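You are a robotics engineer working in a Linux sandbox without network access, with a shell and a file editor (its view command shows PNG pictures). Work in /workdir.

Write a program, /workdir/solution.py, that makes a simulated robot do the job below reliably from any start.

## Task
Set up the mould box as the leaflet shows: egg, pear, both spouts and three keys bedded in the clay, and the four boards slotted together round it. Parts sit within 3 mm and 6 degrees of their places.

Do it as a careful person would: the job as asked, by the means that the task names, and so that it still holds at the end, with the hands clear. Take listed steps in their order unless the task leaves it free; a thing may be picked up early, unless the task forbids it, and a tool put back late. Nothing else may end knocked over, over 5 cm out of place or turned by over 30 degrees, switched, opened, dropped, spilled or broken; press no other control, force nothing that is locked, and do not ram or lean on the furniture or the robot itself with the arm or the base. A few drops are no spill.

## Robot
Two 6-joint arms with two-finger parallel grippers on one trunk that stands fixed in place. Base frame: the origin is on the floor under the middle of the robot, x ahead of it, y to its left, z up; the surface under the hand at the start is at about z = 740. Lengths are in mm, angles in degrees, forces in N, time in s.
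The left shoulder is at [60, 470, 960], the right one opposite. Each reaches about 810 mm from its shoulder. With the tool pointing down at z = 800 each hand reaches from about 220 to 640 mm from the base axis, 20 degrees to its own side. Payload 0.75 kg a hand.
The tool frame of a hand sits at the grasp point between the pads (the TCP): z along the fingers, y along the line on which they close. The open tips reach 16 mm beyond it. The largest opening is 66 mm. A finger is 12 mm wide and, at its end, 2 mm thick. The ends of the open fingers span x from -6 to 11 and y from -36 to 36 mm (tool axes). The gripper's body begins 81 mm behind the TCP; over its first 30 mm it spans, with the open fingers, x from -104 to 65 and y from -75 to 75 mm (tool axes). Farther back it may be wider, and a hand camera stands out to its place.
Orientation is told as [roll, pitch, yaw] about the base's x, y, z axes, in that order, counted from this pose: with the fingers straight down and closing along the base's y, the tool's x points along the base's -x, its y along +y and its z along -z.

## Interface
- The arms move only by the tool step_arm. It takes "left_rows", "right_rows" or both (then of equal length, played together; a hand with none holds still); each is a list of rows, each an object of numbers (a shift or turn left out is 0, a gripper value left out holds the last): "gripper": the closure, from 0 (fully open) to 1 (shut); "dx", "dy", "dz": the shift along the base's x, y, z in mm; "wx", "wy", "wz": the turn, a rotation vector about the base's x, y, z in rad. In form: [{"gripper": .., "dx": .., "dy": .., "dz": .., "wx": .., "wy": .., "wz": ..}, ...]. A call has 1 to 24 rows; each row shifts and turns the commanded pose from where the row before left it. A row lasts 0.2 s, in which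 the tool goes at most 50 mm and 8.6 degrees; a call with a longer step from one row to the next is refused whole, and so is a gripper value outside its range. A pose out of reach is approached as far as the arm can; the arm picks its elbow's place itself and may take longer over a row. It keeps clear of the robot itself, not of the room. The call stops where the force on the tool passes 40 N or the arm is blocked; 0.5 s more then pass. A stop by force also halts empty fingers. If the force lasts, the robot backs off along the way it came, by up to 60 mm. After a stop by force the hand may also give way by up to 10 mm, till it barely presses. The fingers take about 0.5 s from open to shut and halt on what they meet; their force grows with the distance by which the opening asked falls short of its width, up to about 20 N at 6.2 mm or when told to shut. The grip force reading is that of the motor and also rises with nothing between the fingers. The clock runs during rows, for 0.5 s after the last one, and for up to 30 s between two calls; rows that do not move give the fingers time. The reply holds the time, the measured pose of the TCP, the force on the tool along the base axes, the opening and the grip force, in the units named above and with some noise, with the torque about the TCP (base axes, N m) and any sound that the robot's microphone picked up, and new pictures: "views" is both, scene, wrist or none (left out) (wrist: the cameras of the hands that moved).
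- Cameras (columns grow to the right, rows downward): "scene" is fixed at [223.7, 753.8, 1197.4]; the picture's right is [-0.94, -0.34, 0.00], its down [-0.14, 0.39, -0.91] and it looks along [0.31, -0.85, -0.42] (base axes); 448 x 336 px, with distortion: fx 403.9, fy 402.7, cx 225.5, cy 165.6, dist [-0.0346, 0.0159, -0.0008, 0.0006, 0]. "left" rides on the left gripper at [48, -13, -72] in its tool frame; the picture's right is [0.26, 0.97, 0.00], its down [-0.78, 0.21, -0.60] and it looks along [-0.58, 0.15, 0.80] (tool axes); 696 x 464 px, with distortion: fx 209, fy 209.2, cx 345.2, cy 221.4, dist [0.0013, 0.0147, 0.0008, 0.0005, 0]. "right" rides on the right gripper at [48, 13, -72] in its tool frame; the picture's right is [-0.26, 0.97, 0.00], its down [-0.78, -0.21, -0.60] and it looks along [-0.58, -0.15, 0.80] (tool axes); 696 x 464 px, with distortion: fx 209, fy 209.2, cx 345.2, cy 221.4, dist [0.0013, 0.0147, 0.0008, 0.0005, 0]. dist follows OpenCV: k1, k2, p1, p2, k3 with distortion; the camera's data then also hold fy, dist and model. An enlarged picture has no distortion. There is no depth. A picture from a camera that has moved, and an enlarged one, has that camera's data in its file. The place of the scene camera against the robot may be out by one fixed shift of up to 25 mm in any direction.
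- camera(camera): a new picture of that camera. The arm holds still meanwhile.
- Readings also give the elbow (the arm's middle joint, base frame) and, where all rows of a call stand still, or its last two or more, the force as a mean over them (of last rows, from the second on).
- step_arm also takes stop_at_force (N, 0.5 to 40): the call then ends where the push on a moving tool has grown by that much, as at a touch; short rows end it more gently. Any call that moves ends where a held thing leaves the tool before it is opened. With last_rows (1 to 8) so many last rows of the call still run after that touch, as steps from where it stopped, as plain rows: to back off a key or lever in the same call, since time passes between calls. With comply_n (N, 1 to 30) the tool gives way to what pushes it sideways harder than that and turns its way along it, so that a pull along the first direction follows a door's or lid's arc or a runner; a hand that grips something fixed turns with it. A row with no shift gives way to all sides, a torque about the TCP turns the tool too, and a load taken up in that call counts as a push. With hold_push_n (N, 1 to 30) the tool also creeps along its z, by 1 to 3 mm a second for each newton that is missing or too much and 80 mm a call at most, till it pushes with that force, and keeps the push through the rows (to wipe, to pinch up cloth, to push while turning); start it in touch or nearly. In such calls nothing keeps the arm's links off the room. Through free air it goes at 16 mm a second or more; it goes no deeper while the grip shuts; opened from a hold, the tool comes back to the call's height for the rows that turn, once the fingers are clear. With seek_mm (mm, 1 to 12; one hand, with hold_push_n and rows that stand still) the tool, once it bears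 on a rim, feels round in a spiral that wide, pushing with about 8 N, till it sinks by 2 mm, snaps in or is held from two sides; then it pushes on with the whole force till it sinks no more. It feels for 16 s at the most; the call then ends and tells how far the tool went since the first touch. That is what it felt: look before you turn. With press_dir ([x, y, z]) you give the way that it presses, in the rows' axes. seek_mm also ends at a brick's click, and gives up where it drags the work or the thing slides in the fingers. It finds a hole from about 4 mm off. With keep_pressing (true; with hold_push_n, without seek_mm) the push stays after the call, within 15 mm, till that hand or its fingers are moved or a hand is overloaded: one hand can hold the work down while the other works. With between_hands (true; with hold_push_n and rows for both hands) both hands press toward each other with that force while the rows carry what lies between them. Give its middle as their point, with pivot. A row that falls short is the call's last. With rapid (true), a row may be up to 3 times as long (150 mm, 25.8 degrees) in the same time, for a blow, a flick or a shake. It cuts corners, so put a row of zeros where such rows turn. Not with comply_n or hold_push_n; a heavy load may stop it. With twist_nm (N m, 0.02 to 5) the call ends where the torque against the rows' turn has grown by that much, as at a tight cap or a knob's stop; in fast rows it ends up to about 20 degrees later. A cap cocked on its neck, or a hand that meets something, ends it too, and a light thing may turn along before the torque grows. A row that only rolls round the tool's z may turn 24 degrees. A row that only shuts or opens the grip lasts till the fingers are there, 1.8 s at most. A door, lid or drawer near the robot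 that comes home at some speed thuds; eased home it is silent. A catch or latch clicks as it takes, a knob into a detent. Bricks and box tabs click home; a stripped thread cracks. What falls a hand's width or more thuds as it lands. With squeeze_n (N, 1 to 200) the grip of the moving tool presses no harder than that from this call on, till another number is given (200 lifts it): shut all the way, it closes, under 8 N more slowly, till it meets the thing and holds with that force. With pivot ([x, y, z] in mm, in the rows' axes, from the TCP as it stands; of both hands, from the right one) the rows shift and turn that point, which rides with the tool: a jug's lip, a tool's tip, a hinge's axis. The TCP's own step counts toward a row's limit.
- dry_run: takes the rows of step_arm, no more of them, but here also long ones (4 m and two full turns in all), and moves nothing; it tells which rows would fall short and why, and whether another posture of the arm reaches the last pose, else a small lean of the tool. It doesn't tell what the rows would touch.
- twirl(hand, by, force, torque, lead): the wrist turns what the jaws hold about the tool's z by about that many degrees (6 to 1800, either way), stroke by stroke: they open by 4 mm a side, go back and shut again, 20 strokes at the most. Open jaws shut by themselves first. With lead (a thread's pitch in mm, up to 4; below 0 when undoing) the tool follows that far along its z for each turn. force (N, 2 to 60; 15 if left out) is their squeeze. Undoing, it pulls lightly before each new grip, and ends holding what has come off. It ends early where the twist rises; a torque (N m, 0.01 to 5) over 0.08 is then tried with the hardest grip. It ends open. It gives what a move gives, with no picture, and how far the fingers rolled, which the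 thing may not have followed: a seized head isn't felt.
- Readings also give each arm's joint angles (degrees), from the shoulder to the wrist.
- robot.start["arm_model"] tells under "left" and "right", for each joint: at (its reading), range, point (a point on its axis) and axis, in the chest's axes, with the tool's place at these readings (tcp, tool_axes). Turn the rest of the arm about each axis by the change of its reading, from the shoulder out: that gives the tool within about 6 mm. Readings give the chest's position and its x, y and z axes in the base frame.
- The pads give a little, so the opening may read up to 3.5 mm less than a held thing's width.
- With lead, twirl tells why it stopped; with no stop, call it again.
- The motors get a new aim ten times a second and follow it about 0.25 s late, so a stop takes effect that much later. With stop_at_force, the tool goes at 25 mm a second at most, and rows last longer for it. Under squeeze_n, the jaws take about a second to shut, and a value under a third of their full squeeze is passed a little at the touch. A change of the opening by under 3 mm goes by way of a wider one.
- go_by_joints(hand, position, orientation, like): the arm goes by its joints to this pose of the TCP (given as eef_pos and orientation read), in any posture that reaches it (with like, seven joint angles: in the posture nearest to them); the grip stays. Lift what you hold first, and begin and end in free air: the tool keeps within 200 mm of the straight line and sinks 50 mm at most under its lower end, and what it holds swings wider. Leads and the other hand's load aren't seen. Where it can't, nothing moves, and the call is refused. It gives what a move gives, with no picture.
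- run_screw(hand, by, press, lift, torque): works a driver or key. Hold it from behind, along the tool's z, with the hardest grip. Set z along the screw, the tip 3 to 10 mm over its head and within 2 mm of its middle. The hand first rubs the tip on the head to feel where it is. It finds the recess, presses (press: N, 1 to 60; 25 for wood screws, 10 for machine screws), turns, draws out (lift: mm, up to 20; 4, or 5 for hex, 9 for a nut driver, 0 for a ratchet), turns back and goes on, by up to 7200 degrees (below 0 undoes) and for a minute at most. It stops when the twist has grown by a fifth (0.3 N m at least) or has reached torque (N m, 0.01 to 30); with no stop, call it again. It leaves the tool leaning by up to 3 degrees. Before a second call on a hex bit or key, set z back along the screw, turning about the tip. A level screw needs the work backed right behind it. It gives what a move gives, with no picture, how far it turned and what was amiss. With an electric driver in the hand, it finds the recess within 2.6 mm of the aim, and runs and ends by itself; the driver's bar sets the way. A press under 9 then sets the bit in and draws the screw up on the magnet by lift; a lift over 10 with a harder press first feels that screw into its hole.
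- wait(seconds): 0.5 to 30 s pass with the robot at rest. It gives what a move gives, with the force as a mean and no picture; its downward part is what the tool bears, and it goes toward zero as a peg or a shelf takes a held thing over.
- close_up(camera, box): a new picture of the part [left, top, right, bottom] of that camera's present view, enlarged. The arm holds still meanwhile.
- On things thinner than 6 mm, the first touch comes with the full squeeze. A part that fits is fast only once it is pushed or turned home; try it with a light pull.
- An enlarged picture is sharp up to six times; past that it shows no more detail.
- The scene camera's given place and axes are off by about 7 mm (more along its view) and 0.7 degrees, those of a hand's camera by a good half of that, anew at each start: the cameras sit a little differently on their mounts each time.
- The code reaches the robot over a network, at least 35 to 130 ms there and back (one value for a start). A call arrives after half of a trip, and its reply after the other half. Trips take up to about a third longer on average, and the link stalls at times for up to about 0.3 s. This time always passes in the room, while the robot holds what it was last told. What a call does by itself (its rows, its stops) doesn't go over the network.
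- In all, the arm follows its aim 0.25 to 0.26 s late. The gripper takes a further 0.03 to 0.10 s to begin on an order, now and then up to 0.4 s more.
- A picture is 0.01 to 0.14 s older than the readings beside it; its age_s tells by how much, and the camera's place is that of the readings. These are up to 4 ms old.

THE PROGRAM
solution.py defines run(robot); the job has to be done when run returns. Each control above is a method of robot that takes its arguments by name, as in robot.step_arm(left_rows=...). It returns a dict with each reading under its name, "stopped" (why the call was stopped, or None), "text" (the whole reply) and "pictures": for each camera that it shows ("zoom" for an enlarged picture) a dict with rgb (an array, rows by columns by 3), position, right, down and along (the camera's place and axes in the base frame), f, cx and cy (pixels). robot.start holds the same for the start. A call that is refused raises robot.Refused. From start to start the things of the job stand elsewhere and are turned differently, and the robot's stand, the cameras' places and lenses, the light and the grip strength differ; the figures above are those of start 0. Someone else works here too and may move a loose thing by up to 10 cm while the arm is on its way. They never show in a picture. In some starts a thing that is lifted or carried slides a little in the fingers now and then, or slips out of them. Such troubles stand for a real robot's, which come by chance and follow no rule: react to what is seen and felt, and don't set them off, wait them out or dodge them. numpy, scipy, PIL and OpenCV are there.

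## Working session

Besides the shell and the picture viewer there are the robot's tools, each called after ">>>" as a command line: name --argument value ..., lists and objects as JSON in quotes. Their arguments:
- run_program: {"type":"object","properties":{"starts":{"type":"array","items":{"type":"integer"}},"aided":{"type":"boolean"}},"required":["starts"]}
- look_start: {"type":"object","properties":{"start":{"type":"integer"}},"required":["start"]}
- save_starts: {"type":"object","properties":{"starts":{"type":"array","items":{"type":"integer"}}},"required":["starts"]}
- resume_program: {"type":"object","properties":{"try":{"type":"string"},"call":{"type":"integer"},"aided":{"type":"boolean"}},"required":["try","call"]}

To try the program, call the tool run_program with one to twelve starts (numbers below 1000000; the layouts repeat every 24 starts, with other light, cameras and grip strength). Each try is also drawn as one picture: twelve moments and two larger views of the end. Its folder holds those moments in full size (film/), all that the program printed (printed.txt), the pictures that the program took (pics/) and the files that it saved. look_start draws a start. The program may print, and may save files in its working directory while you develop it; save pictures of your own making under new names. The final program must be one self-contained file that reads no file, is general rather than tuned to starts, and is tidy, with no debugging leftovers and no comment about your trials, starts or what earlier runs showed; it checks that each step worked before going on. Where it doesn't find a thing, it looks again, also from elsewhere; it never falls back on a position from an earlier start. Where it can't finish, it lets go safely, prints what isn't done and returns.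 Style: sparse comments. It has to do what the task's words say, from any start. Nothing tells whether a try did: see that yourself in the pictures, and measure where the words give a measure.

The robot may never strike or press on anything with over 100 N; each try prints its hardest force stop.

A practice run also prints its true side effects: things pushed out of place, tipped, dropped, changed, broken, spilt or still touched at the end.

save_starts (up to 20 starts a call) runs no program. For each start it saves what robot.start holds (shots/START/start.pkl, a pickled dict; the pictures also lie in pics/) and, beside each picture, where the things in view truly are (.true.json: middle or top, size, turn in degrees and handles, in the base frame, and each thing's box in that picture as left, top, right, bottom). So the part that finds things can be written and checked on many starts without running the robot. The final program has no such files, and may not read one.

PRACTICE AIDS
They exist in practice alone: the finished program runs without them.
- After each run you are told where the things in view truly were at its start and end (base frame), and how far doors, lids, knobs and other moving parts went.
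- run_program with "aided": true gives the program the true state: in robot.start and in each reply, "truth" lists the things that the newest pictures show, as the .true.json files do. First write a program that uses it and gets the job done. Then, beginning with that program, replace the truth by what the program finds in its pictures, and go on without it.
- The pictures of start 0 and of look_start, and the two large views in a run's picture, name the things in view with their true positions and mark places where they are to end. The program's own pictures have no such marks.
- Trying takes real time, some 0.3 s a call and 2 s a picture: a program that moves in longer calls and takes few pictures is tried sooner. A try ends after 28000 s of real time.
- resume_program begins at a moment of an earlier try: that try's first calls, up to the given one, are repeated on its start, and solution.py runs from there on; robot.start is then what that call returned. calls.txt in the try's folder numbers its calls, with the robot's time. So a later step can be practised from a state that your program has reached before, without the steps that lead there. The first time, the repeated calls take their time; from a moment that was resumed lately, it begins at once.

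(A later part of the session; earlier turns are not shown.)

```bash
cd /workdir; cat dev/p1_math.py dev/p2a_colour.py dev/p2_shapes.py dev/p3_fit.py
```

```text
import collections
import contextlib
import functools
import itertools

import cv2
import numpy as np
from scipy.optimize import least_squares
from scipy.spatial import ConvexHull
from scipy.spatial.transform import Rotation

DEG = np.pi / 180
X, Y, Z = np.eye(3)
HANDS = ("left", "right")
TABLE = 740.0


class Trouble(Exception):
    """A step did not work."""


# ---------------------------------------------------------------- geometry

def norm(v):
    return np.linalg.norm(v, axis=-1)


def unit(v):
    v = np.asarray(v, float)
    return v / np.maximum(norm(v), 1e-12)[..., None]


def rot(vector):
    return cv2.Rodrigues(np.asarray(vector, float))[0]


def rotvec(R):
    return Rotation.from_matrix(R[:3, :3]).as_rotvec()


def frame(p=(0, 0, 0), R=np.eye(3)):
    T = np.eye(4)
    T[:3, :3], T[:3, 3] = R, p
    return T


def flat(x, y, yaw, z=TABLE):
    return frame((x, y, z), rot(Z * yaw))


def inv(T):
    return frame(-T[:3, :3].T @ T[:3, 3], T[:3, :3].T)


def apply(T, points):
    return np.asarray(points, float) @ T[:3, :3].T + T[:3, 3]


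def nudge(six):
    return frame(six[:3], rot(six[3:]))


def as_six(T):
    return np.r_[T[:3, 3], rotvec(T)]


def shifted(T, by):
    return frame(T[:3, 3] + by, T[:3, :3])


def heading(v):
    return np.arctan2(v[1], v[0])


def angle(a, b):
    return np.arccos(np.clip(unit(a) @ unit(b), -1, 1))


def wrap(a, period=2 * np.pi):
    return (a + period / 2) % period - period / 2


def turn_onto(a, b):
    return rot(unit(np.cross(a, b)) * angle(a, b))


def blend(A, B, t):
    turn = rotvec(B[:3, :3] @ A[:3, :3].T)
    return frame(A[:3, 3] + t * (B[:3, 3] - A[:3, 3]), rot(turn * t) @ A[:3, :3])


def hand_axes(yaw, lean=0.0, toward=0.0):
    """Tool axes: fingers down at this yaw, then tipped by lean toward a heading."""
    tip = rot(lean * np.array([np.sin(toward), -np.cos(toward), 0]))
    return tip @ rot(Z * yaw) @ np.diag([-1.0, 1, -1])


# -------------------------------------------------------------- kinematics

SHOULDER = {"left": np.array([60.0, 470, 960]), "right": np.array([60.0, -470, 960])}
UPPER_ARM = np.array([60.0, 0, 300])
FOREARM, HAND = 300.0, 199.5
JOINT_LOW = np.array([-170, -100, 5, -170, -100, -170]) * DEG
JOINT_HIGH = np.array([170, 68.5, 170, 170, 122, 170]) * DEG


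def forward(hand, q):
    """The tool's frame, and each joint's axis and a point on it."""
    R, axes, points, p = np.eye(3), [], [], SHOULDER[hand]
    links = (0 * Z, UPPER_ARM, FOREARM * Z, 0 * Z, 0 * Z, HAND * Z)
    for value, axis, link in zip(q, (Z, Y, Y, Z, Y, Z), links):
        axes.append(R @ axis)
        points.append(p)
        R = R @ rot(axis * value)
        p = p + R @ link
    return frame(p, R), np.array(axes), np.array(points)


def inverse(hand, T):
    """Joints (elbow up) for one frame or a stack, and the wrist's distance from the shoulder."""
    R = T[..., :3, :3]
    w = T[..., :3, 3] - HAND * R[..., 2] - SHOULDER[hand]
    span, upper, crank = norm(w), norm(UPPER_ARM), np.arctan2(UPPER_ARM[0], UPPER_ARM[2])
    q0 = np.arctan2(w[..., 1], w[..., 0])
    q1 = np.arctan2(norm(w[..., :2]), w[..., 2]) - crank - np.arccos(
        np.clip((upper**2 + span**2 - FOREARM**2) / (2 * upper * span), -1, 1))
    q2 = crank + np.arccos(np.clip((span**2 - upper**2 - FOREARM**2) / (2 * upper * FOREARM), -1, 1))
    c0, s0, c, s = np.cos(q0), np.sin(q0), np.cos(q1 + q2), np.sin(q1 + q2)
    fore = np.stack([np.stack(row, -1) for row in ((c0 * c, s0 * c, -s), (-s0, c0, 0 * s), (c0 * s, s0 * s, c))], -2)
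    M = fore @ R
    return np.stack([q0, q1, q2, np.arctan2(M[..., 1, 2], M[..., 0, 2]), np.arccos(np.clip(M[..., 2, 2], -1, 1)),
                     np.arctan2(M[..., 2, 1], -M[..., 2, 0])], -1), span


def jacobian(hand, q, point):
    _, axes, points = forward(hand, q)
    return np.vstack([np.cross(axes, point - points).T, axes.T])


# ------------------------------------------------------------------ colours

# For warmth, greenness and brightness: from, to, and how softly the range ends.
COLOURS = {
    "clay": ((0.36, 0.85, 0.1), (-0.3, -0.02, 0.05), (30, 999, 12)),
    "wood": ((0.27, 0.72, 0.08), (0.02, 0.28, 0.05), (35, 999, 12)),
    "slate": ((-0.09, 0.09, 0.06), (-0.12, 0.07, 0.06), (45, 999, 15)),
    "white": ((-0.13, 0.17, 0.06), (-0.08, 0.15, 0.06), (85, 999, 20)),
    "red": ((0.6, 9, 0.15), (-9, -0.42, 0.08), (35, 999, 12)),
    "yellow": ((0.88, 9, 0.12), (0.32, 9, 0.08), (45, 999, 15)),
    "green": ((-0.18, 0.2, 0.1), (0.54, 9, 0.07), (22, 999, 10)),
    "table": ((-0.08, 0.1, 0.06), (0.22, 0.43, 0.05), (35, 999, 12)),
    "black": ((-0.2, 0.25, 0.1), (-0.2, 0.14, 0.08), (0, 85, 25)),
}
MATERIALS, NEUTRAL = list(COLOURS), ("slate", "white", "black")


def tones(rgb):
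    """Warmth and greenness, which shade and exposure hardly change, and brightness."""
    r, g, b = np.moveaxis(np.log(np.maximum(rgb, 0) + 8) + 0.2 * (rgb / 255)**4, -1, 0)
    return np.stack([r - b, 2 * g - r - b, rgb.max(-1)], -1)


def colour_cast(rgb):
    """A camera's cast, from the green table top in its picture."""
    found = tones(cv2.blur(np.float32(rgb), (5, 5))[::3, ::3].reshape(-1, 3))
    table = found[(found[:, 1] > 0.22) & (found[:, 1] < 0.5) & (abs(found[:, 0]) < 0.3) & (found[:, 2] > 70)]
    if len(table) < 300:
        return np.zeros(3)
    return np.array([np.median(table[:, 0]), 0.7 * (np.percentile(table[:, 1], 70) - 0.36), 0])


def likeness(found, material):
    """How well tones suit a material, allowing for how colours fade in deep shade and in glare."""
    low, high, soft = np.float32(COLOURS[material]).T
    if material == "yellow":
        found = found + np.clip((found[..., 2:] - 245) / 8, 0, 1) * np.float32([0.35, -0.03, 0])
    if material not in NEUTRAL:
        fading = np.minimum(1 + (42 / (found[..., 2:] + 1))**3, 3.5)
        found = np.concatenate([found[..., :2] * fading, found[..., 2:]], -1)
    return (1 + ((np.maximum(np.maximum(low - found, found - high), 0) / soft)**2).sum(-1))**-1.5


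# ------------------------------------------------------------------ shapes

BORDER, CREASE, RIM = range(3)


def corners(x, y, z):
    return np.array(list(itertools.product(x, y, z)), float)


def hull(points):
    """Outward planes of a convex piece."""
    planes = ConvexHull(points).equations
    return planes[np.unique(np.round(planes, 3) + 0.0, axis=0, return_index=True)[1]]


def depth_outside(planes, points):
    return (points @ planes[:, :-1].T + planes[:, -1]).max(-1)


def along_line(a, b, spacing):
    count = max(1, int(round(norm(b - a) / spacing)))
    return a + np.outer((np.arange(count) + 0.5) / count, b - a)


class Faceted:
    """A body known by its straight edges and the convex pieces that it is made of.

    Edges that face along `stress` count for more when a fit is judged."""

    stress = np.zeros(3)

    def __init__(self):
        self.rows, self.pieces, self.tips, self.material = [], [], [], None

    def edge(self, a, b, face, other, material, spacing=4.0, rim=False):
        a, b = np.array(a, float), np.array(b, float)
        for p in along_line(a, b, spacing):
            self.rows.append(np.r_[p, unit(b - a), face, other, MATERIALS.index(material), rim, spacing])

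    def piece(self, points):
        self.pieces.append(hull(points))
        self.tips += list(points)

    def prism(self, polygon, axes, low, high, material, spacing=4.0, skip=lambda p: False):
        """Edges of an anticlockwise polygon, drawn out along the third of the axes."""
        (u, v, w), self.material = axes, MATERIALS.index(material)
        ring = [a * u + b * v for a, b in polygon]
        sides = [unit(np.cross(b - a, np.cross(u, v))) for a, b in zip(ring, ring[1:] + ring[:1])]
        for i, (a, b) in enumerate(zip(ring, ring[1:] + ring[:1])):
            for level, cap in ((low, -w), (high, w)):
                if not skip((a + b) / 2 + level * w):
                    self.edge(a + level * w, b + level * w, cap, sides[i], material, spacing)
            if angle(sides[i - 1], sides[i]) > 20 * DEG:
                self.edge(a + low * w, a + high * w, sides[i - 1], sides[i], material, spacing)

    def convex(self, points, material, spacing=4.0):
        self.piece(points)
        planes = self.pieces[-1]
        on = abs(points @ planes[:, :3].T + planes[:, 3]) < 0.02
        for i, j in itertools.combinations(range(len(planes)), 2):
            ends = points[on[:, i] & on[:, j]]
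            if len(ends) == 2:
                self.edge(*ends, planes[i, :3], planes[j, :3], material, spacing)

    def hollow(self, path, level, material, spacing=3.0):
        """The rim of a hollow in a top face, running anticlockwise."""
        path = [np.r_[p, level] for p in path]
        for a, b in zip(path, path[1:]):
            self.edge(a, b, Z, unit(np.cross(Z, b - a)), material, spacing, rim=True)

    def edges(self):
        return np.array(self.rows)

    def size(self):
        return norm(np.array(self.tips)).max()

    def distance(self, points):
        return np.min([depth_outside(planes, points) for planes in self.pieces], 0)

    def outline(self, eye):
        e = self.edges
        points, view = e[:, :3], unit(e[:, :3] - eye)
        first, second = -(view * e[:, 6:9]).sum(1), -(view * e[:, 9:12]).sum(1)
        rim, across = e[:, 13] > 0, np.cross(e[:, 3:6], view)
        outward = np.where(rim[:, None], -e[:, 9:12], e[:, 6:9] + e[:, 9:12])
        kind = np.where(rim, RIM, np.where(np.minimum(first, second) > 0.04, CREASE, BORDER))
        keep = np.where(rim, first > 0.1, np.maximum(first, second) > 0.04) & (norm(across) > 0.25)
        normals = unit(across) * np.sign((across * outward).sum(1))[:, None]
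        return points[keep], normals[keep], e[keep, 12].astype(int), kind[keep], (e[:, 14] * norm(across))[keep]


class Group:
    """Bodies, each a (shape, pose), that are fitted as one. A rim doesn't count where a body fills its hollow."""

    stress = np.zeros(3)

    def __init__(self, members):
        self.members = members
        self.pieces = [planes @ inv(pose) for shape, pose in members for planes in shape.pieces]

    def outline(self, eye):
        found = []
        for shape, pose in self.members:
            points, normals, *rest = shape.outline(apply(inv(pose), eye))
            found.append((apply(pose, points), normals @ pose[:3, :3].T, *rest))
        points, _, _, kind, _ = found = [np.concatenate(column) for column in zip(*found)]
        keep = kind != RIM
        keep[~keep] = np.all([shape.distance(apply(inv(pose), points[~keep])) > 5 for shape, pose in self.members[1:]], 0)
        return [column[keep] for column in found]


class Turned:
    """A body of revolution about z, from its profile of (z, radius) corners."""

    stress = np.zeros(3)

    def __init__(self, profile, material, cuts=()):
        self.profile, self.material = np.array(profile, float), MATERIALS.index(material)
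        steps = np.diff(self.profile, axis=0)
        slopes = np.arctan2(-steps[:, 1], steps[:, 0])
        path = []
        for i, slope in enumerate(slopes):
            path += [(*p, slope) for p in along_line(self.profile[i], self.profile[i + 1], 2.0)]
            if i + 1 < len(slopes) and slopes[i + 1] > slope + 0.3:
                path += [(*self.profile[i + 1], s) for s in np.linspace(slope, slopes[i + 1], 6)]
        z, r, slope = np.array(path).T[:, :, None]
        turn = np.linspace(0, 2 * np.pi, 41)
        self.points = np.stack([r * np.cos(turn), r * np.sin(turn), z + 0 * turn], -1)
        self.normals = np.stack([np.cos(slope) * np.cos(turn), np.cos(slope) * np.sin(turn), np.sin(slope) + 0 * turn], -1)
        ring = np.arange(12) * np.pi / 6
        rings = np.array([(r * np.cos(t), r * np.sin(t), z) for z, r in self.profile for t in ring])
        bounds = [-99, *cuts, 99]
        self.pieces = [hull(rings[(rings[:, 2] >= a) & (rings[:, 2] <= b)]) for a, b in zip(bounds, bounds[1:])]
        self.tips, self.size = rings, norm(rings).max()
        self.section = hull(np.r_[self.profile, self.profile * [1, -1]])

    def radius(self, z):
        return np.interp(z, *self.profile.T)

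    def distance(self, points):
        return depth_outside(self.section, np.stack([points[..., 2], norm(points[..., :2])], -1))

    def outline(self, eye):
        facing = (unit(self.points - eye) * self.normals).sum(-1)
        both = np.concatenate([self.points, self.normals], -1)
        found = []
        for a, b in ((np.s_[:-1, :-1], np.s_[1:, :-1]), (np.s_[:, :-1], np.s_[:, 1:])):
            crossing = facing[a] * facing[b] < 0
            t = (facing[a][crossing] / (facing[a] - facing[b])[crossing])[:, None]
            found.append(both[a][crossing] * (1 - t) + both[b][crossing] * t)
        found = np.concatenate(found)
        points, normals = found[:, :3], unit(found[:, 3:])
        crowd = (norm(points[:, None] - points) < 3).sum(1)
        return points, normals, np.full(len(points), self.material), np.full(len(points), BORDER), 6.0 / crowd


# ---------------------------------------------------------- picture fitting

class Picture:
    """An undistorted picture, with its camera's frame in the room."""

    def __init__(self, data, pose, cast):
        rgb = np.ascontiguousarray(data["rgb"], np.uint8)
        self.focal = np.array([data["f"], data.get("fy", data["f"])], float)
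        self.centre = np.array([data["cx"], data["cy"]], float)
        if data.get("dist") is not None:
            K = np.array([[self.focal[0], 0, self.centre[0]], [0, self.focal[1], self.centre[1]], [0, 0, 1]])
            maps = cv2.initUndistortRectifyMap(K, np.array(data["dist"], float), None, K, rgb.shape[1::-1], cv2.CV_32FC1)
            rgb = cv2.remap(rgb, *maps, cv2.INTER_CUBIC, borderMode=cv2.BORDER_REPLICATE)
        self.rgb, self.pose, self.size = rgb, pose, np.array(rgb.shape[1::-1])
        self.cast, self.blockers = cast, []

    @property
    def eye(self):
        return self.pose[:3, 3]

    def project(self, points):
        p = apply(inv(self.pose), points)
        return p[..., :2] / np.maximum(p[..., 2:], 1e-3) * self.focal + self.centre

    def rays(self, pixels):
        xy = (np.asarray(pixels, float) - self.centre) / self.focal
        return unit(np.concatenate([xy, np.ones_like(xy[..., :1])], -1)) @ self.pose[:3, :3].T

    def on_level(self, pixels, z):
        rays = self.rays(pixels)
        return self.eye + rays * ((z - self.eye[2]) / np.minimum(rays[..., 2], -1e-3))[..., None]

    def inside(self, pixels, margin=2):
        return ((pixels >= margin) & (pixels < self.size - margin)).all(-1)

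    @functools.lru_cache(maxsize=8)
    def blurred(self, blur):
        return cv2.GaussianBlur(np.float32(self.rgb), (0, 0), blur)

    def colours(self, pixels, blur=0.7):
        blur = round(blur * 2) / 2 if blur > 1 else 0.7
        pixels = np.clip(pixels, -1e4, 1e4).astype(np.float32)
        grid = pixels if pixels.ndim == 3 else pixels[:, None]
        found = cv2.remap(self.blurred(blur), grid, None, cv2.INTER_LINEAR, borderMode=cv2.BORDER_REPLICATE)
        return found.reshape(pixels.shape[:-1] + (3,))

    def likeness(self, pixels, material):
        return likeness(tones(self.colours(pixels)) - self.cast, material)

    @property
    @functools.lru_cache(maxsize=3)
    def tones(self):
        return tones(self.blurred(1.0)) - np.float32(self.cast)


def hidden(eye, points, bodies, grow=0.0):
    """Which points lie behind one of these (shape, pose) bodies."""
    covered = np.zeros(len(points), bool)
    for shape, pose in bodies:
        back = inv(pose)
        start, rays = apply(back, eye), (points - eye) @ back[:3, :3].T
        for planes in shape.pieces:
            gap = -(planes[:, :3] @ start + planes[:, 3] - grow)
            rate = rays @ planes[:, :3].T
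            t = gap / np.where(abs(rate) < 1e-9, 1e-9, rate)
            enter, leave = np.where(rate < 0, t, 0).max(1), np.where(rate >= 0, t, 1).min(1)
            covered |= enter < leave
    return covered


class Edges:
    """A body's visible outline points, each with the picture's best edges across it."""

    SPAN, KEEP = 16, 4

    def __init__(self, picture, shape, pose, reach, blockers):
        points, normals, material, kind, length = shape.outline(apply(inv(pose), picture.eye))
        points, normals = apply(pose, points), normals @ pose[:3, :3].T
        pixels = picture.project(points)
        keep = picture.inside(pixels, 4) & (apply(inv(picture.pose), points)[:, 2] > 15)
        keep &= ~hidden(picture.eye, points, [(shape, pose)], -0.35)
        keep &= ~hidden(picture.eye, points - 1.2 * unit(points - picture.eye), [*blockers, *picture.blockers], 0.4)
        self.points, self.normals, self.length = points[keep], normals[keep], length[keep]
        self.material, self.kind, self.count = material[keep], kind[keep], int(keep.sum())
        if self.count >= 6:
            self.search(picture, reach)

    def search(self, picture, reach):
        self.pixel = 0.5 / norm(picture.project(self.points + 0.5 * self.normals) - picture.project(self.points))
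        self.step = np.maximum(self.pixel * 0.8, reach / (self.SPAN - 4))
        offsets = np.arange(-self.SPAN, self.SPAN + 1) * self.step[:, None]
        line = self.points[:, None] + offsets[..., None] * self.normals[:, None]
        side = np.cross(self.normals, unit(self.points - picture.eye))[:, None] * self.step[:, None, None]
        blur = 0.45 * float(np.median(self.step / self.pixel))
        colours = sum(picture.colours(picture.project(line + k * side), blur) for k in (-1, 0, 1)) / 3
        match, found = np.zeros(colours.shape[:2]), tones(colours) - picture.cast
        level = colours[:, 1:-1].mean(-1)
        rise = np.hypot(norm(colours[:, 2:] - colours[:, :-2]) / (level + 50),
                        0.6 * norm(found[:, 2:, :2] - found[:, :-2, :2]) * level / (level + 20))
        for index in np.unique(self.material):
            match[self.material == index] = likeness(found[self.material == index], MATERIALS[index])
        before, here, after = rise[:, 1:-3], rise[:, 2:-2], rise[:, 3:-1]
        burnt = np.median(colours, -1) > 248
        pale = np.maximum(match, 0.3 * burnt * (self.material == MATERIALS.index("wood"))[:, None])
        inner, outer = pale[:, :-6], match[:, 6:]
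        darker = colours[:, :-6].sum(-1) < colours[:, 6:].sum(-1)
        kind = self.kind[:, None]
        self.length[(self.kind == CREASE) & burnt[:, self.SPAN]] *= 0.1
        border = inner / (inner + 0.1) * (1 - 0.85 * outer / np.maximum(inner, outer))
        fitting = np.where(kind == BORDER, border,
                           np.where(kind == CREASE, 0.6 * np.sqrt(inner * pale[:, 6:]), outer * np.where(darker, 1, 0.3)))
        score = here**2 / (here**2 + 0.06**2) * fitting * ((here > before) & (here >= after))
        score *= picture.inside(picture.project(line[:, 3:-3]))
        where = offsets[:, 3:-3] + self.step[:, None] * np.clip(
            0.5 * (before - after) / np.minimum(before - 2 * here + after, -1e-6), -0.5, 0.5)
        best = np.argsort(-score, 1)[:, :self.KEEP]
        self.score, self.offset = np.take_along_axis(score, best, 1), np.take_along_axis(where, best, 1)


class Fit:
    """A body's pose fitted to the edges in pictures.

    The guess is taken as right within sigma (three shifts, three turns) in the frame `about`."""

    def __init__(self, pictures, shape, guess, sigma, reach, blockers=(), about=None):
        about = guess if about is None else about
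        sigma = np.array(sigma, float)
        self.pose, self.support, self.seen, self.shift = guess, 0.0, 0.0, np.zeros(6)
        self.covariance, self.stress = np.diag(sigma**2), guess[:3, :3] @ shape.stress
        first = True
        for reach in [reach * 0.4**k for k in range(5) if reach * 0.4**k > 2] + [1.5]:
            found = [e for e in (Edges(p, shape, self.pose, reach, blockers) for p in pictures) if e.count >= 6]
            if not found:
                self.support = self.seen = 0.0
                return
            self.solve(found, about @ nudge(self.shift), sigma, reach, first)
            self.pose, first = about @ nudge(self.shift) @ inv(about) @ guess, False

    def solve(self, found, about, sigma, reach, first):
        points, normals, length, pixel, score, offset = (np.concatenate([getattr(e, name) for e in found])
                                                         for name in ("points", "normals", "length", "pixel", "score", "offset"))
        normals = normals @ about[:3, :3]
        J = np.c_[normals, np.cross(apply(inv(about), points), normals)]
        floor = np.hypot(0.7 * pixel, 0.2)
        weight = np.minimum(length / np.maximum(6 * pixel, 3), 1)
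        steps = np.zeros((1, 6))
        if first and reach > 4:
            steps = np.r_[steps, np.random.default_rng(0).normal(size=(23, 6)) * sigma]
            steps /= np.maximum(1, abs(steps @ J.T).mean(1) / (0.4 * reach))[:, None]
        for width in np.r_[np.geomspace(0.35, 0.07, 8), 0.07, 0.07] * reach:
            width = np.maximum(width, floor)
            miss = offset - (steps @ J.T)[..., None]
            near = score * np.exp(-0.5 * (miss / width[:, None])**2)
            total = near.sum(-1)
            trust = weight / width**2 / (total + 0.05)
            H = np.einsum("sn,ni,nj->sij", trust * total, J, J, optimize=True) + np.diag(sigma**-2)
            pull = (trust * (near * miss).sum(-1)) @ J - (steps + self.shift) / sigma**2
            steps = steps + np.linalg.solve(H, pull[..., None])[..., 0]
        merit = np.log(total + 0.1) @ weight - 0.5 * (((steps + self.shift) / sigma)**2).sum(1)
        best = merit.argmax()
        self.shift, self.covariance = self.shift + steps[best], np.linalg.inv(H[best])
        good = ((abs(miss[best]) < 2 * floor[:, None]) * score).max(1)
        self.seen = length.sum()
        self.support = np.average(np.minimum(good / 0.3, 1), weights=length * (1 + (normals @ (self.stress @ about[:3, :3]))**2))
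        self.detail = (points, good, np.take_along_axis(miss[best], near[best].argmax(1)[:, None], 1)[:, 0], found)
```

```bash
cd /workdir; cat dev/p4_things.py dev/p5_plan.py
```

```text
# ------------------------------------------------------- the things of the job

SLATE_TOP, BATTEN_TOP, CLAY_TOP = 18.0, 34.0, 46.0
CLAY_X, CLAY_Y = 68.0, 58.0
KEY_HOLES = ((0, 44), (54, -44), (-54, -44))
EGG_BED = ((30, 8), (24.3, 16.2), (18, 19.9), (10, 21), (2.5, 20.3), (-5, 18.9), (-12.5, 15.9), (-19, 10.9), (-24, 5))
PEAR_BED = ((30, 8), (25.3, 17.6), (18.5, 21.7), (10, 21.9), (2, 19.2), (-5.5, 15.2), (-13.5, 11.8), (-21.5, 10.4), (-28, 5.6))


def rectangle(x0, x1, y0, y1):
    return [(x0, y0), (x1, y0), (x1, y1), (x0, y1)]


def block(shape, x, y, z, material, spacing=4.0):
    shape.prism(rectangle(*x, *y), (X, Y, Z), *z, material, spacing)
    shape.piece(corners(x, y, z))


def mould_shape():
    """Origin on the table; the spouts' grooves open toward +y."""
    shape = Faceted()
    block(shape, (-110, 110), (-100, 100), (0, SLATE_TOP), "slate", 7)
    for y in ((68.5, 80.5), (-80.5, -68.5)):
        block(shape, (-50, 50), y, (SLATE_TOP, BATTEN_TOP), "wood")
    plan = [(-CLAY_X, -CLAY_Y), (CLAY_X, -CLAY_Y)] + [(x, CLAY_Y) for x in (CLAY_X, 44, 16, -16, -44, -CLAY_X)]
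    shape.prism(plan, (X, Y, Z), SLATE_TOP, CLAY_TOP, "clay", skip=lambda p: p[2] > 40 and abs(abs(p[0]) - 30) < 1)
    shape.piece(corners((-CLAY_X, CLAY_X), (-CLAY_Y, CLAY_Y), (SLATE_TOP, CLAY_TOP)))
    for x, bed in ((-30, EGG_BED), (30, PEAR_BED)):
        side = [(CLAY_Y, 14), *bed]
        shape.hollow([(x - r, y) for y, r in side] + [(x + r, y) for y, r in side[::-1]], CLAY_TOP, "clay")
    for x, y in KEY_HOLES:
        shape.hollow([(x + 6.1 * np.cos(t), y + 6.1 * np.sin(t)) for t in np.linspace(0, 2 * np.pi, 15)], CLAY_TOP, "clay")
    return shape


MOULD = mould_shape()

# Small parts turn about z, which runs to the blunt end, the spout's wide end or the key's dome.
PARTS = {
    "egg": Turned([(-26, 0), (-26, 4), (-22, 10), (-15.5, 15), (-8, 17.9), (-0.5, 19.5), (7, 20), (14.8, 18.9),
                   (21.2, 15.2), (26.1, 7), (26.1, 0)], "white"),
    "pear": Turned([(-28, 0), (-27.9, 4.7), (-22.5, 9.3), (-14.5, 10.8), (-9, 12.4), (-5, 14.9), (1, 18.3), (9, 21),
                    (17.4, 20.7), (21.1, 19), (24.2, 16.5), (28.1, 7), (28.1, 0)], "green", cuts=(-14.5, -9, -5)),
    "spout": Turned([(-13.6, 0), (-13.6, 7.15), (13.6, 13.15), (13.6, 0)], "yellow"),
    "key": Turned([(-13.1, 0), (-13.1, 4.5), (-11.8, 5.7), (-3.11, 5.7), (-3.1, 9.6), (4, 9.5), (8, 8.2), (11.2, 5.2), (13, 1.8), (13.1, 0)],
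                  "red", cuts=(-3.11,)),
}
THICK, HIGH = 9.0, 80.0
LONG_AT, SHORT_AT, SLOT, TAB = 63.25, 73.25, 5.5, 15.25


def board_shape(slot, up, material):
    """Origin in the middle, x along it and z up. Beyond each slot is a tab."""
    shape, half = Faceted(), slot + SLOT + TAB
    notch = [(SLOT + 1.5, 40), (SLOT, 37), (SLOT, -0.5), (-SLOT, -0.5), (-SLOT, 37), (-SLOT - 1.5, 40)]
    plan = [(-half, -40), (half, -40), (half, 40), *[(s * slot + x, z) for s in (1, -1) for x, z in notch], (-half, 40)]
    shape.prism([(up * x, up * z) for x, z in plan], (X, Z, Y), -THICK / 2, THICK / 2, material)
    for x, z in (((-half, half), (-40, -0.5)), ((SLOT - slot, slot - SLOT), (-0.5, 40)),
                 ((slot + SLOT, half), (-0.5, 40)), ((-half, -slot - SLOT), (-0.5, 40))):
        shape.piece(corners(x, (-THICK / 2, THICK / 2), up * np.array(z)))
    shape.stress, shape.half, shape.up = 1.7 * X, half, up
    return shape


def solid(*boxes):
    shape = Faceted()
    for box in boxes:
        shape.piece(corners(*box))
    return shape


def rack_shape():
    shape = solid(((-40, 40), (-90, 90), (0, 8)), ((-40, 40), (-84.3, 84.3), (8, 28)))
    ribs = [pose[1, 3] + side * 10.3 for _, pose in RACKED[::-1] for side in (1, -1)]
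    comb = [(y + dy, z) for y in ribs for dy, z in ((5, 8), (5, 28), (-5, 28), (-5, 8))]
    shape.prism([(-90, 0), (90, 0), (90, 8), *comb, (-90, 8)], (Y, Z, X), -40, 40, "wood")
    shape.rows = [row for row in shape.rows if abs(row[0]) > 39.9 or abs(row[1]) > 84]
    return shape


def prop_shape(half_x, half_y, height, ribs=()):
    shape = solid(*[((x - half, x + half), (y - 2, y + 2), (height, 28.5)) for x, half, rows in ribs for y in rows])
    block(shape, (-half_x, half_x), (-half_y, half_y), (0, height), "wood", 6)
    return shape


SPOUT_STANDS = ((-25, 13, 34.0), (85, 13, 34.0))
MODEL_REST = prop_shape(115, 40, 6, [(-85, 22, (20.5, 2, -18)), (30, 22, (17, -13))] + [(x, 14, (21, 3.5)) for x, _, _ in SPOUT_STANDS])
KEY_BLOCK = prop_shape(75, 20, 16)
BOARDS = {"long": board_shape(SHORT_AT, 1, "white"), "short": board_shape(LONG_AT, -1, "wood")}
RACKED = [(kind, frame((0, y, 48))) for kind, y in (("long", -69), ("short", -23), ("long", 23), ("short", 69))]
RACK = rack_shape()
SHAPES = {"mould": MOULD, "rack": RACK, **PARTS, **BOARDS}
PLATFORM = (solid(((-400, 175), (-700, 700), (0, 890))), np.eye(4))

LYING, ACROSS = rot(-X * np.pi / 2), rot(Z * np.pi / 2)
# The leaflet's order, in the mould's frame.
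PLACES = [("egg", frame((-30, 3, CLAY_TOP), LYING)), ("pear", frame((30, 1, CLAY_TOP), LYING)),
          *[("spout", frame((x, 44, CLAY_TOP), LYING)) for x in (-30, 30)],
          *[("key", frame((x, y, CLAY_TOP + 4))) for x, y in KEY_HOLES],
          *[("long", frame((0, y, SLATE_TOP + HIGH / 2))) for y in (LONG_AT, -LONG_AT)],
          *[("short", frame((x, 0, SLATE_TOP + HIGH / 2), ACROSS)) for x in (SHORT_AT, -SHORT_AT)]]
# How a small part rests on a flat top: the height of its middle, and its axis' rise.
RESTS = {"egg": [(19, 17 * DEG), (26, -90 * DEG)], "pear": [(17, 20 * DEG), (28, -90 * DEG)], "key": [(13, 90 * DEG), (9.5, 0)],
         "spout": [(9.8, 12 * DEG), (13.6, 90 * DEG), (13.6, -90 * DEG)]}
SPOUT_HIGH = SPOUT_STANDS[0][2]


def resting(point, toward, rise):
    return frame(point, rot(Z * toward) @ rot(Y * (np.pi / 2 - rise)))


class Thing:
    def __init__(self, kind, pose, slot=None):
        self.kind, self.pose, self.slot = kind, pose, slot
        self.place, self.seated, self.proven, self.doubted, self.pressed = None, None, False, False, False

    @property
    def shape(self):
        return SHAPES[self.kind]

    @property
    def body(self):
        return self.shape, self.pose


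# ----------------------------------------------------------------- the gripper

OPEN, TIP, PAD_X = 66.0, 16.0, 2.8
# A finger's sections: z, x from and to, and its inner and outer y beyond half the opening.
FINGER = np.array([(TIP, -2.3, 7.9, 0, 1.5), (-14.6, -13.2, 13.7, 3, 15.5), (-40, -29, 28, 3, 28), (-68, -29, 28, 3, 28)])
HOUSING = (((-25, 25), (-75, 75), (-92, -68)), ((-116, -60), (-30, 30), (-130, -88)),
           ((40, 65), (-34, 34), (-84, -62)), ((-45, 45), (-45, 45), (-200, -92)))
LENS = np.array([48.0, 0, -72])


def finger_section(z, gap, side):
    x0, x1, inner, outer = (np.interp(-z, -FINGER[:, 0], column) for column in FINGER.T[1:])
    return corners((x0, x1), side * (0.51 * gap + np.array([inner, outer])), [z])


@functools.cache
def fingers(gap):
    """The fingers as a camera sees them; only their ends' edges are known well."""
    shape = Faceted()
    for side in (-1, 1):
        sections = [finger_section(z, gap, side) for z in FINGER[:, 0]]
        shape.convex(np.concatenate(sections[:2]), "black", 1.9)
        shape.piece(np.concatenate(sections[1:]))
    shape.rows = [row for row in shape.rows if row[2] > FINGER[1, 0] + 0.1]
    return shape


def with_margin(points, margin):
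    return np.c_[points, np.broadcast_to(margin, len(points))]


@functools.cache
def finger_points(gap):
    sections = [finger_section(z, gap, side) for z in (16, 11, 5, -2, -10, -20, -30, -42) for side in (-1, 1)]
    points = np.concatenate([np.r_[s, (s[:2] + s[2:]) / 2] for s in sections])
    return with_margin(points, 0.06 * (TIP - points[:, 2]))


def housing_points():
    points = []
    for box in HOUSING:
        grid = corners(*(np.linspace(a, b, int(np.ceil((b - a) / 24)) + 1) for a, b in box))
        points.append(grid[(np.isclose(grid, [a for a, _ in box]) | np.isclose(grid, [b for _, b in box])).sum(1) >= 2])
    return with_margin(np.concatenate(points), 8.0)


HOUSING_POINTS = housing_points()
FOREARM_SHAPE = solid(((-40, 40), (-40, 40), (-30, FOREARM + 30)))
HOUSING_SHAPE = solid(*HOUSING)


# ------------------------------------------------------------------- planning

LONGEST = 598.0
# Where a thing is pinched: the place on its axis, its width there, and how far the tips reach past it.
PINCH = {"egg": (5.0, 40, 5.0), "pear": (12.0, 42, 5.0), "spout": (1.0, 22, 1.5), "key": (0.5, 19, 2.5),
         "long": (40.0, THICK, 20.0), "short": (40.0, THICK, 20.0)}
# From how far beyond and above its place a thing comes down.
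STROKE = {"egg": (0, 0, 20), "pear": (0, 0, 20), "spout": (0, 0, 15), "key": (0, 0, 20), "long": (11, 0, 56), "short": (0, 0, 88)}
# The hand turned half round, with the pads where they were.
FLIP = frame(2 * PAD_X * X, rot(Z * np.pi))


def beyond(value, start, scale):
    return (np.maximum(value - start, 0) / scale)**2


def lifted(frames, height):
    frames = np.array(frames)
    frames[..., 2, 3] += height
    return frames


def strain(hand, frames):
    """How awkward these tool frames are for the arm; infinite where it can't take them."""
    q, span = inverse(hand, frames)
    room = np.minimum(q - JOINT_LOW, JOINT_HIGH - q).min(-1)
    cost = (beyond(span, 550, 25) + beyond(-q[..., 4], -35 * DEG, 12 * DEG) + beyond(q[..., 4], 100 * DEG, 8 * DEG)
            + beyond(abs(q[..., 3]), 60 * DEG, 30 * DEG) + beyond(-room, -12 * DEG, 7 * DEG))
    return np.where((span < LONGEST) & (room > 0) & (q[..., 4] > 15 * DEG) & (abs(q[..., 3]) < 115 * DEG), cost, np.inf)


def clearance(frames, points, bodies, floor=TABLE):
    """For each frame, the least room between its points (with their margins) and the bodies."""
    room = np.zeros(len(frames))
    for i in range(0, len(frames), 200):
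        part = frames[i:i + 200]
        placed = points[:, :3] @ part[:, :3, :3].transpose(0, 2, 1) + part[:, None, :3, 3]
        found = placed[..., 2] - floor
        for shape, pose in bodies:
            box = apply(pose, shape.tips)
            near = ((placed > box.min(0) - 35) & (placed < box.max(0) + 35)).all(-1)
            if near.any():
                found[near] = np.minimum(found[near], shape.distance(apply(inv(pose), placed[near])))
        room[i:i + 200] = (found - points[:, 3]).min(1)
    return room


def pinch(point, depth, pitch):
    """The tool at a point of a thing, closing along its y and tipped by pitch from its -z."""
    return frame(point, rot(Y * pitch) @ hand_axes(0)) @ frame((-PAD_X, 0, depth - TIP))


def board_grasps(board):
    """By the upper edge, best in the middle; a fallen board also by its lower edge or an end, or by a tab if it lies flat."""
    leans = np.arange(-56, 57, 7)
    edges = ([((x, 0, 20), pitch, beyond(abs(x), 0, 8)) for x in (-36, -24, -14, -7, 0, 7, 14, 24, 36) for pitch in leans]
             + [((x, 0, -20), 180 + pitch, 12) for x in (-30, 0, 30) for pitch in leans[::2]]
             + [((board.half - 20, 0, -18 * board.up), 90 + pitch, 12) for pitch in leans[::2]])
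    tab = frame((board.half - TAB / 2, 0, 22 * board.up), ACROSS)
    return ([(pinch(point, 0, pitch * DEG), cost) for point, pitch, cost in edges]
            + [(tab @ pinch(0 * Z, 2, side * pitch * DEG), 12) for side in (-1, 1) for pitch in (30, 40, 46, 50, 54, 58, 62, 90, 120)])


@functools.cache
def grasps(kind):
    """The ways to hold a thing, as tool frames in its own, and what speaks against each."""
    if kind in BOARDS:
        ways = board_grasps(BOARDS[kind])
    else:
        z, _, depth = PINCH[kind]
        ways = [(pinch(z * Z, depth, pitch * DEG), 0) for pitch in (range(0, 151, 5) if kind == "key" else range(20, 161, 7))]
    frames = np.array([T @ flip for T, _ in ways for flip in (np.eye(4), FLIP)])
    costs = np.repeat([cost for _, cost in ways], 2)
    free = clearance(frames, HOUSING_POINTS, [(SHAPES[kind], np.eye(4))], -999) > 0
    return frames[free], costs[free]


def by_tab(kind, grasp):
    return (kind in BOARDS) & (abs(grasp[..., 0, 1]) > 0.7)


def hooks(side):
    """Tool frames in the mould's with one open finger behind a batten or in a bed, the opening, and their costs."""
    tip, gap, rolls = ((0, 65.3 * side[1], 22), 46, (14, 17, 20)) if side[1] else ((43 * side[0], 10, 32), 32, (0, 7, 14))
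    ways = list(itertools.product(rolls, range(-48, 49, 8), (np.eye(4), FLIP)))
    frames = np.array([frame(tip, np.c_[np.cross(side, Z), side, Z] @ rot(-X * roll * DEG)) @ pinch(gap / 2 * Y, 0, pitch * DEG) @ flip
                       for roll, pitch, flip in ways])
    room = clearance(frames, finger_points(gap), [(MOULD, np.eye(4))], 0) if side[1] else np.full(len(ways), 9.0)
    return frames, gap, beyond(-room, -2, 1.2) + [beyond(roll, 0, 20) for roll, _, _ in ways]


@functools.cache
def turns(kind, step=8):
    """The turns that leave a thing as it was."""
    return np.array([frame(R=rot(Z * a * DEG)) for a in range(0, 360, 180 if kind in BOARDS else step)])


def nearest_turn(kind, pose, like):
    options = pose @ turns(kind, 1)
    return options[(options[:, :3, :3] * like[:3, :3]).sum((1, 2)).argmax()]


def offset(thing, place):
    """A thing's shift from its place, and its turn."""
    pose = nearest_turn(thing.kind, thing.pose, place)
    return pose[:3, 3] - place[:3, 3], norm(rotvec(pose[:3, :3] @ place[:3, :3].T))


def backed(T, distance):
    return T @ frame(-distance * Z)


def rate(hand, kind, frames, bodies, placing):
    """The cost of taking or leaving a thing with the tool at these frames, and how much higher the fingers must stay."""
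    shape, frames = frames.shape[:-2], frames.reshape(-1, 4, 4)
    lean = np.arccos(np.clip(-frames[:, 2, 2], -1, 1))
    sight = np.arcsin(frames[:, 2, :3] @ unit(LENS - [PAD_X, 0, 10]))
    cost = beyond(lean, 0, 35 * DEG) + beyond(lean, 42 * DEG, 8 * DEG) + beyond(-sight, -50 * DEG, 18 * DEG if placing else 35 * DEG)
    cost[lean > 62 * DEG] = np.inf
    live = np.isfinite(cost)
    stroke = frame(STROKE[kind] if placing else 30 * Z)
    cost[live] += np.maximum(strain(hand, frames[live]), strain(hand, stroke @ frames[live]))
    live, width = np.isfinite(cost), PINCH[kind][1]
    room = clearance(frames[live], HOUSING_POINTS, bodies)
    cost[live] += np.where(room > -3, beyond(-room, -8, 6), np.inf)
    live, raised = np.flatnonzero(np.isfinite(cost)), np.zeros(len(cost))
    points = np.r_[finger_points(width), finger_points(width + (6 if placing else 14))]
    best = np.full(len(live), np.inf)
    for height in range(0, 1 if kind in BOARDS else (9 if placing else 5) if kind == "key" else 15 if placing else 7, 2):
        shortfall = (height / (2 if not placing else 4 if kind == "key" else 6))**2
        still = np.flatnonzero(best > shortfall)
        room = clearance(lifted(frames[live[still]], height), points, bodies)
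        here = shortfall + np.where(room > -1, beyond(-room, -2, 1.5) if placing else beyond(-room, -5, 2.5), np.inf)
        raised[live[still[here < best[still]]]] = np.clip(height - room, 0, height)[here < best[still]]
        best[still] = np.minimum(best[still], here)
    cost[live] += best
    return cost.reshape(shape), raised.reshape(shape)


def rate_grasps(hand, kind, pose, bodies, placing):
    """For each grasp of a thing at this pose, its least cost and the tool's frame for that."""
    frames = pose @ turns(kind)[None] @ grasps(kind)[0][:, None]
    cost, raised = rate(hand, kind, frames, bodies, placing)
    return cost.min(1) + grasps(kind)[1] / 2, lifted(frames, raised)[np.arange(len(frames)), cost.argmin(1)]
```

```bash
cd /workdir; cat dev/p7_find.py; cat dev/t_draw3.py; cat dev/ed.py
```

```text
# -------------------------------------------------------------- finding things

CELL = 4.0
GRID = np.stack(np.meshgrid(np.arange(170, 830, CELL), np.arange(-640, 640, CELL), indexing="ij"), -1)
# Seen from above: material, level, and patches (x from, to, y from, to, weight).
MOULD_PATTERN = [("clay", CLAY_TOP, [(-CLAY_X, CLAY_X, -CLAY_Y, CLAY_Y, 2.0), (-100, 100, -90, 90, -1.6)]),
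                 ("slate", SLATE_TOP, [(-110, 110, -100, 100, 0.8), (-75, 75, -70, 70, -0.4)])]
BLOCK_PATTERN = [("wood", 16, [(-75, 75, -20, 20, 2.2), (-90, 90, -35, 35, -2.0)])]


def rack_pattern(slots):
    boards = [(material, 80, [(-80, 80, pose[1, 3] - 9, pose[1, 3] + 9, 2 / (len(slots) + 1) * (1 if kind == own else -0.8))
                              for kind, pose in (RACKED[slot] for slot in slots)])
              for material, own in (("white", "long"), ("wood", "short")) if slots]
    return boards + [("wood", 20, [(-40, 40, -88, 88, 0.7), (-60, 60, -115, 115, -0.6)])]


def from_above(view, material, height):
    """How much each cell at this height looks like the material, and whether the view shows it."""
    points = np.dstack([GRID, np.full(GRID.shape[:2], TABLE + height)])
    pixels = view.project(points)
    shown = view.inside(pixels) & (norm(points - view.eye) < 2.6 * (view.eye[2] - TABLE))
    shown[shown] = ~hidden(view.eye, points[shown], view.blockers, 1.5)
    return view.likeness(pixels, material) * shown, shown


def covered(bodies, margin):
    """The cells under or beside these bodies."""
    points = np.dstack([GRID, np.full(GRID.shape[:2], TABLE + 10)])
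    return np.any([shape.distance(apply(inv(pose), points)) < margin for shape, pose in bodies], 0)


def match_pattern(views, pattern, count):
    """The flat poses at which the pattern matches best."""
    maps = []
    for material, height, _ in pattern:
        found, shown = np.sum([from_above(view, material, height) for view in views], 0)
        maps.append(np.float32(found / (shown + 0.2)))
    around = np.stack(np.meshgrid(*[np.arange(-38, 39) * CELL] * 2, indexing="ij"), -1)
    matches = []
    for yaw in np.arange(0, 360, 6) * DEG:
        x, y = np.moveaxis(around @ rot(Z * yaw)[:2, :2], -1, 0)
        score = 0
        for found, (_, _, patches) in zip(maps, pattern):
            masks = [((x > a) & (x < b) & (y > c) & (y < d), weight) for a, b, c, d, weight in patches]
            score += cv2.filter2D(found, -1, np.float32(sum(mask * weight / mask.sum() for mask, weight in masks)),
                                  borderType=cv2.BORDER_CONSTANT)
        matches.append((score.max(), yaw, GRID[np.unravel_index(score.argmax(), score.shape)]))
    chosen = []
    for score, yaw, at in sorted(matches, key=lambda match: -match[0]):
        if score > 0.15 and all(abs(wrap(yaw - other)) > 20 * DEG or norm(at - place) > 40 for other, place in chosen):
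            chosen.append((yaw, at))
    return [flat(*at, yaw) for yaw, at in chosen[:count]]


def best_fit(views, shape, guesses, sigma, reach, blockers=(), lift=0.0, enough=2.0):
    best = None
    for guess in guesses:
        fit = Fit(views, shape, guess, sigma, reach, blockers, guess @ frame(lift * Z))
        if best is None or fit.support > best.support:
            best = fit
        if best.support > enough:
            break
    return best


def around(pose, distance):
    return [pose @ frame(distance * step) for step in (0 * X, Y, -Y, X, -X)]


def bumps(view, mask, radius):
    """The mask with its large patches, such as the leaflet, cut down to what juts out over the table."""
    _, labels, stats, _ = cv2.connectedComponentsWithStats(mask)
    core = cv2.distanceTransform(np.uint8(likeness(view.tones, "table") < 0.5), cv2.DIST_L2, 5) > 1.6 * radius
    bulk = cv2.distanceTransform(np.uint8(~core), cv2.DIST_L2, 5) < 1.7 * radius
    return mask * ~(bulk & (stats[labels, cv2.CC_STAT_AREA] > 6 * radius**2))


def blobs(view, kind):
    """Patches that have a small part's colour and could have its size, each with how likely it is one."""
    shape = PARTS[kind]
    mask = np.uint8(likeness(view.tones, MATERIALS[shape.material]) > 0.45)
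    girth = shape.profile[:, 1].max()
    radius = view.focal[0] * girth / (view.eye[2] - TABLE)
    if radius > 20:
        mask = cv2.morphologyEx(cv2.morphologyEx(mask, cv2.MORPH_CLOSE, np.ones((3, 3))), cv2.MORPH_OPEN, np.ones((5, 5)))
    if kind == "egg":
        mask = bumps(view, mask, radius)
    _, _, stats, middles = cv2.connectedComponentsWithStats(mask)
    ring = np.array([rot(Z * a)[0] for a in np.arange(16) * np.pi / 8]) * (shape.size + 16)
    found = []
    for (*_, width, height, area), middle in zip(stats[1:], middles[1:]):
        point = view.on_level(middle, TABLE + 20)
        p = apply(inv(view.pose), point)
        share = area / (np.pi * (view.focal[0] * girth / p[2])**2 * norm(p) / p[2])
        if (0.2 < share < 2.6 and area > max(12, 0.35 * width * height) and (abs(point[:2] - [465, 0]) < [285, 600]).all()
                and norm(p) < 2.4 * (view.eye[2] - TABLE)):
            outside = view.project(point + ring)
            ground = np.maximum(view.likeness(outside, "table"), view.likeness(outside, "wood")).mean()
            found.append(((0.1 + ground) * np.exp(-np.log(share)**2 / 2), middle))
    return sorted(found, key=lambda blob: -blob[0])


def fit_resting(view, kind, pixel, level, blockers):
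    """A small part's pose from where its middle shows, if it rests on this level or, for a spout, on its stand."""
    fits = []
    for height, rise in RESTS[kind] + [(SPOUT_HIGH, 0)] * (kind == "spout" and level == TABLE):
        point, upright = view.on_level(pixel, level + height), abs(rise) > 1
        sigma = [7, 7, 1, 0.01, 0.01, 1e-3] if upright else [7, 7, 1, 1e-3, 0.03, 0.25]
        for toward in [0] if upright else np.arange(10) * np.pi / 5:
            fit = Fit([view], PARTS[kind], resting(point, toward, rise), sigma, 8, blockers, frame(point, rot(Z * toward)))
            fits.append((fit.support * min(fit.seen / (3 * PARTS[kind].size), 1) - 0.05 * (rise < 0), fit))
    return max(fits, key=lambda option: option[0])[1]


def evidence(view, shape, bodies, bare):
    """How much each third pixel speaks for a thing of this shape's colour that wasn't there before."""
    material = MATERIALS[shape.material]
    like = likeness(view.tones[::3, ::3], material)
    pixels = np.stack(np.meshgrid(*[np.arange(0, size, 3) for size in view.size]), -1)

    def behind(bodies, grow):
        return hidden(view.eye, view.on_level(pixels, TABLE).reshape(-1, 3), bodies, grow).reshape(like.shape)

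    def over(cells, height):
        at = (view.on_level(pixels, TABLE + height)[..., :2] - GRID[0, 0]).clip(-1e4, 1e4) / CELL
        return cv2.remap(cells, np.float32(at[..., ::-1]), None, cv2.INTER_NEAREST) > 0

    known, brightness = behind(bodies, 2), view.tones[::3, ::3, 2]
    slate = behind([body for body in bodies if body[0] is MOULD], 5) & (like > 0.5)
    if material == "white" and slate.any():
        like[slate] *= np.clip((brightness[slate] / np.percentile(brightness[slate], 45) - 1.12) / 0.2, 0, 1)
    cells = np.uint8(bare | covered([body for body in bodies if body[0].material is not None], 14))
    if material != "wood":
        cells = cv2.morphologyEx(cells, cv2.MORPH_CLOSE, np.ones((35, 35)), borderValue=0) & (bare | (GRID[..., 0] < 680))
    cells = cv2.erode(cells, np.ones((5, 5)))
    found = np.where(known, np.maximum(2 * like - 1, -0.3), 2 * like - 1)
    found = np.where(over(cells, 0) & over(cells, 16) & over(cells, 32), found, np.minimum(found, 0))
    found[behind(view.blockers, 2) | behind([body for body in bodies if body[0].material == shape.material or body[0] is PLATFORM[0]], 4)] = 0
    return np.float32(found), pixels


def swarm(views, kind, bodies, bare, count):
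    """Likely poses of a thing that lies anyhow: guesses are shaken till they cover its colour in all views."""
    shape, rng = SHAPES[kind], np.random.default_rng(len(views))
    tips = np.array(shape.tips)
    inner = rng.uniform(tips.min(0), tips.max(0), (400, 3))
    inner, maps = inner[shape.distance(inner) < 0][:70], [evidence(view, shape, bodies, bare) for view in views]

    def merit(R, p):
        total = 0
        for view, (found, _) in zip(views, maps):
            pixels = np.float32(view.project(inner @ R.transpose(0, 2, 1) + p[:, None]).clip(-99, 9999) / 3)
            area = abs((unit(p - view.eye) * R[:, :, 1]).sum(1)) + 0.15 if kind in BOARDS else 1
            mean = cv2.remap(found, pixels, None, cv2.INTER_LINEAR, borderValue=-0.1).mean(1)
            total = total + area * np.maximum(mean, 0.25 * mean)
        return total

    def settled(R, p):
        low = -(R[:, 2] @ tips.T).min(1)
        return R, np.c_[p[:, :2], np.clip(p[:, 2], TABLE + low, TABLE + low + 100)]

    seeds = np.concatenate([view.on_level(pixels[found > 0.3], TABLE + 110 * rng.random((found > 0.3).sum())**2)
                            for view, (found, pixels) in zip(views, maps)])
    if not len(seeds):
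        return []
    R = Rotation.random(6000, random_state=rng).as_matrix()
    R, p = settled(R, rng.choice(seeds, len(R)) - np.einsum("nij,nj->ni", R, rng.choice(inner, len(R))) * 0.7)
    keep = np.argsort(-merit(R, p))[:120]
    for shake in np.geomspace(0.4, 0.02, 28):
        noise = shake * rng.normal(size=(2, len(keep), 9, 3)) * (np.arange(9) > 0)[:, None]
        R, p = settled(Rotation.from_rotvec(noise[0].reshape(-1, 3)).as_matrix() @ np.repeat(R[keep], 9, 0),
                       np.repeat(p[keep], 9, 0) + 0.5 * shape.size * noise[1].reshape(-1, 3))
        scores = merit(R, p)
        keep = scores.reshape(-1, 9).argmax(1) + 9 * np.arange(len(keep))
    poses = []
    for i in sorted(keep[scores[keep] > 0.08 * len(views)], key=lambda i: -scores[i]):
        pose = frame(p[i], R[i])
        if len(poses) < count and all(stride(nearest_turn(kind, pose, other), other, 0.3 * shape.size, 25 * DEG) > 1 for other in poses):
            poses.append(pose)
    return poses


def fit_fallen(views, kind, bodies, bare, last):
    """The best fit of a thing that lies anyhow. The views don't quite agree, so each is asked for its support alone."""
    shape, blockers = SHAPES[kind], [(body, lifted(pose, -1.5)) for body, pose in bodies]
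    guesses = [last] + [pose @ frame(R=rot(X * turn)) for pose in swarm(views, kind, bodies, bare, 6) for turn in (0, np.pi)]
    sigma = [8, 8, 8, 0.12, 0.08, 0.08] if kind in BOARDS else [4, 4, 4, 0.35, 0.35, 1e-3]
    fits = [Fit(views, shape, guess, sigma, 16 if kind in BOARDS else 8, blockers) for guess in guesses]
    fits = [fit for fit in fits if fit.seen > 2.5 * len(views) * shape.size and apply(fit.pose, shape.tips)[:, 2].min() > TABLE - 9
            and all(norm(fit.pose[:3, 3] - pose[:3, 3]) > 12 for body, pose in bodies if body is shape)]
    for fit in fits:
        alone = [Fit([view], shape, fit.pose, [2, 2, 2, 0.01, 0.01, 0.01], 5, blockers) for view in views]
        fit.support = np.average([each.support for each in alone], weights=[each.seen + 1 for each in alone])
    return max(fits, key=lambda fit: fit.support, default=None)


@functools.cache
def attitudes():
    return np.array([hand_axes(yaw * DEG, lean * DEG, toward * DEG) for yaw in range(-180, 180, 15)
                     for lean in (0, 15, 28, 40) for toward in (range(-90, 91, 30) if lean else [0])])


def viewpoints(arm, point, distance, bodies, slant=0.15):
    """Tool frames from which the hand's camera has the point in clear view, with their costs."""
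    sight = unit([-slant, -np.sign(arm.mount[1, 3]) * 0.12 * np.hypot(slant, 1), 1])
    frames = np.tile(np.eye(4), (len(attitudes()), 1, 1))
    frames[:, :3, :3], frames[:, :3, 3] = attitudes(), point - attitudes() @ (arm.mount[:3, 3] + distance * sight)
    cost = strain(arm.hand, frames) + beyond(np.arccos(-attitudes()[:, 2] @ sight), slant - 0.15, 35 * DEG)
    live = np.isfinite(cost) & (frames[:, 0, 3] < 690)
    frames, cost = frames[live], cost[live]
    clear = clearance(frames, np.r_[HOUSING_POINTS, finger_points(OPEN)], bodies) > 30
    return frames[clear], cost[clear]
from off import *
import off,glob
if len(sys.argv)>1: exec(sys.argv[1])
L=[]
off.log=lambda *a: L.append(a)
seen=set()
for d in sorted(glob.glob('/workdir/runs/03[35]_start*/state_a.pkl')):
    d=d.split('/')[-2]; n=int(d.split('start')[1])%24
    if n in seen: continue
    seen.add(n)
    j=state(d,'a'); m0=j.mould.pose
    side = min((X, -X, Y, -Y), key=lambda side: j.mould.pose[0, :3] @ side)
    def detail(shift):
        pose, taker = shifted(j.mould.pose, shift), j.arms[0]
        bodies = [(MOULD, pose), PLATFORM]; out=[]
        for kind, place in PLACES[BEDDED:]:
            c=[rate_grasps(arm.hand, kind, pose @ place, bodies, True)[0]+ 99*by_tab(kind,grasps(kind)[0]) + REGRASP * (arm is not taker) for arm in j.arms]
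            c=np.array(c); a,g=np.unravel_index(c.argmin(),c.shape); G=grasps(kind)[0][g]
            out.append("%s %.1f x%.0f"%("LR"[a],c.min(),abs(apply(G,[PAD_X,0,TIP])[0])))
            bodies.append((BOARDS[kind], pose @ place))
        return out
    got=[]
    bd=j.best_draw
    def spy(*a):
        got.append(bd(*a)); raise Trouble("x")
    j.best_draw=spy
    try: j.draw_mould()
    except Trouble: pass
    print(n,six(m0)[[0,1,5]].round(),'draw',got[0][:2].round(),detail(got[0]),flush=True)
def sub(f,a,b,n=1):
    s=open(f).read(); assert s.count(a)>=1,(f,a); assert n==0 or s.count(a)==n,(f,a,s.count(a)); open(f,'w').write(s.replace(a,b))
def between(f,a,b,new):
    s=open(f).read(); i=s.index(a); j=s.index(b,i+1) if b else len(s); open(f,'w').write(s[:i]+new+s[j:])
```

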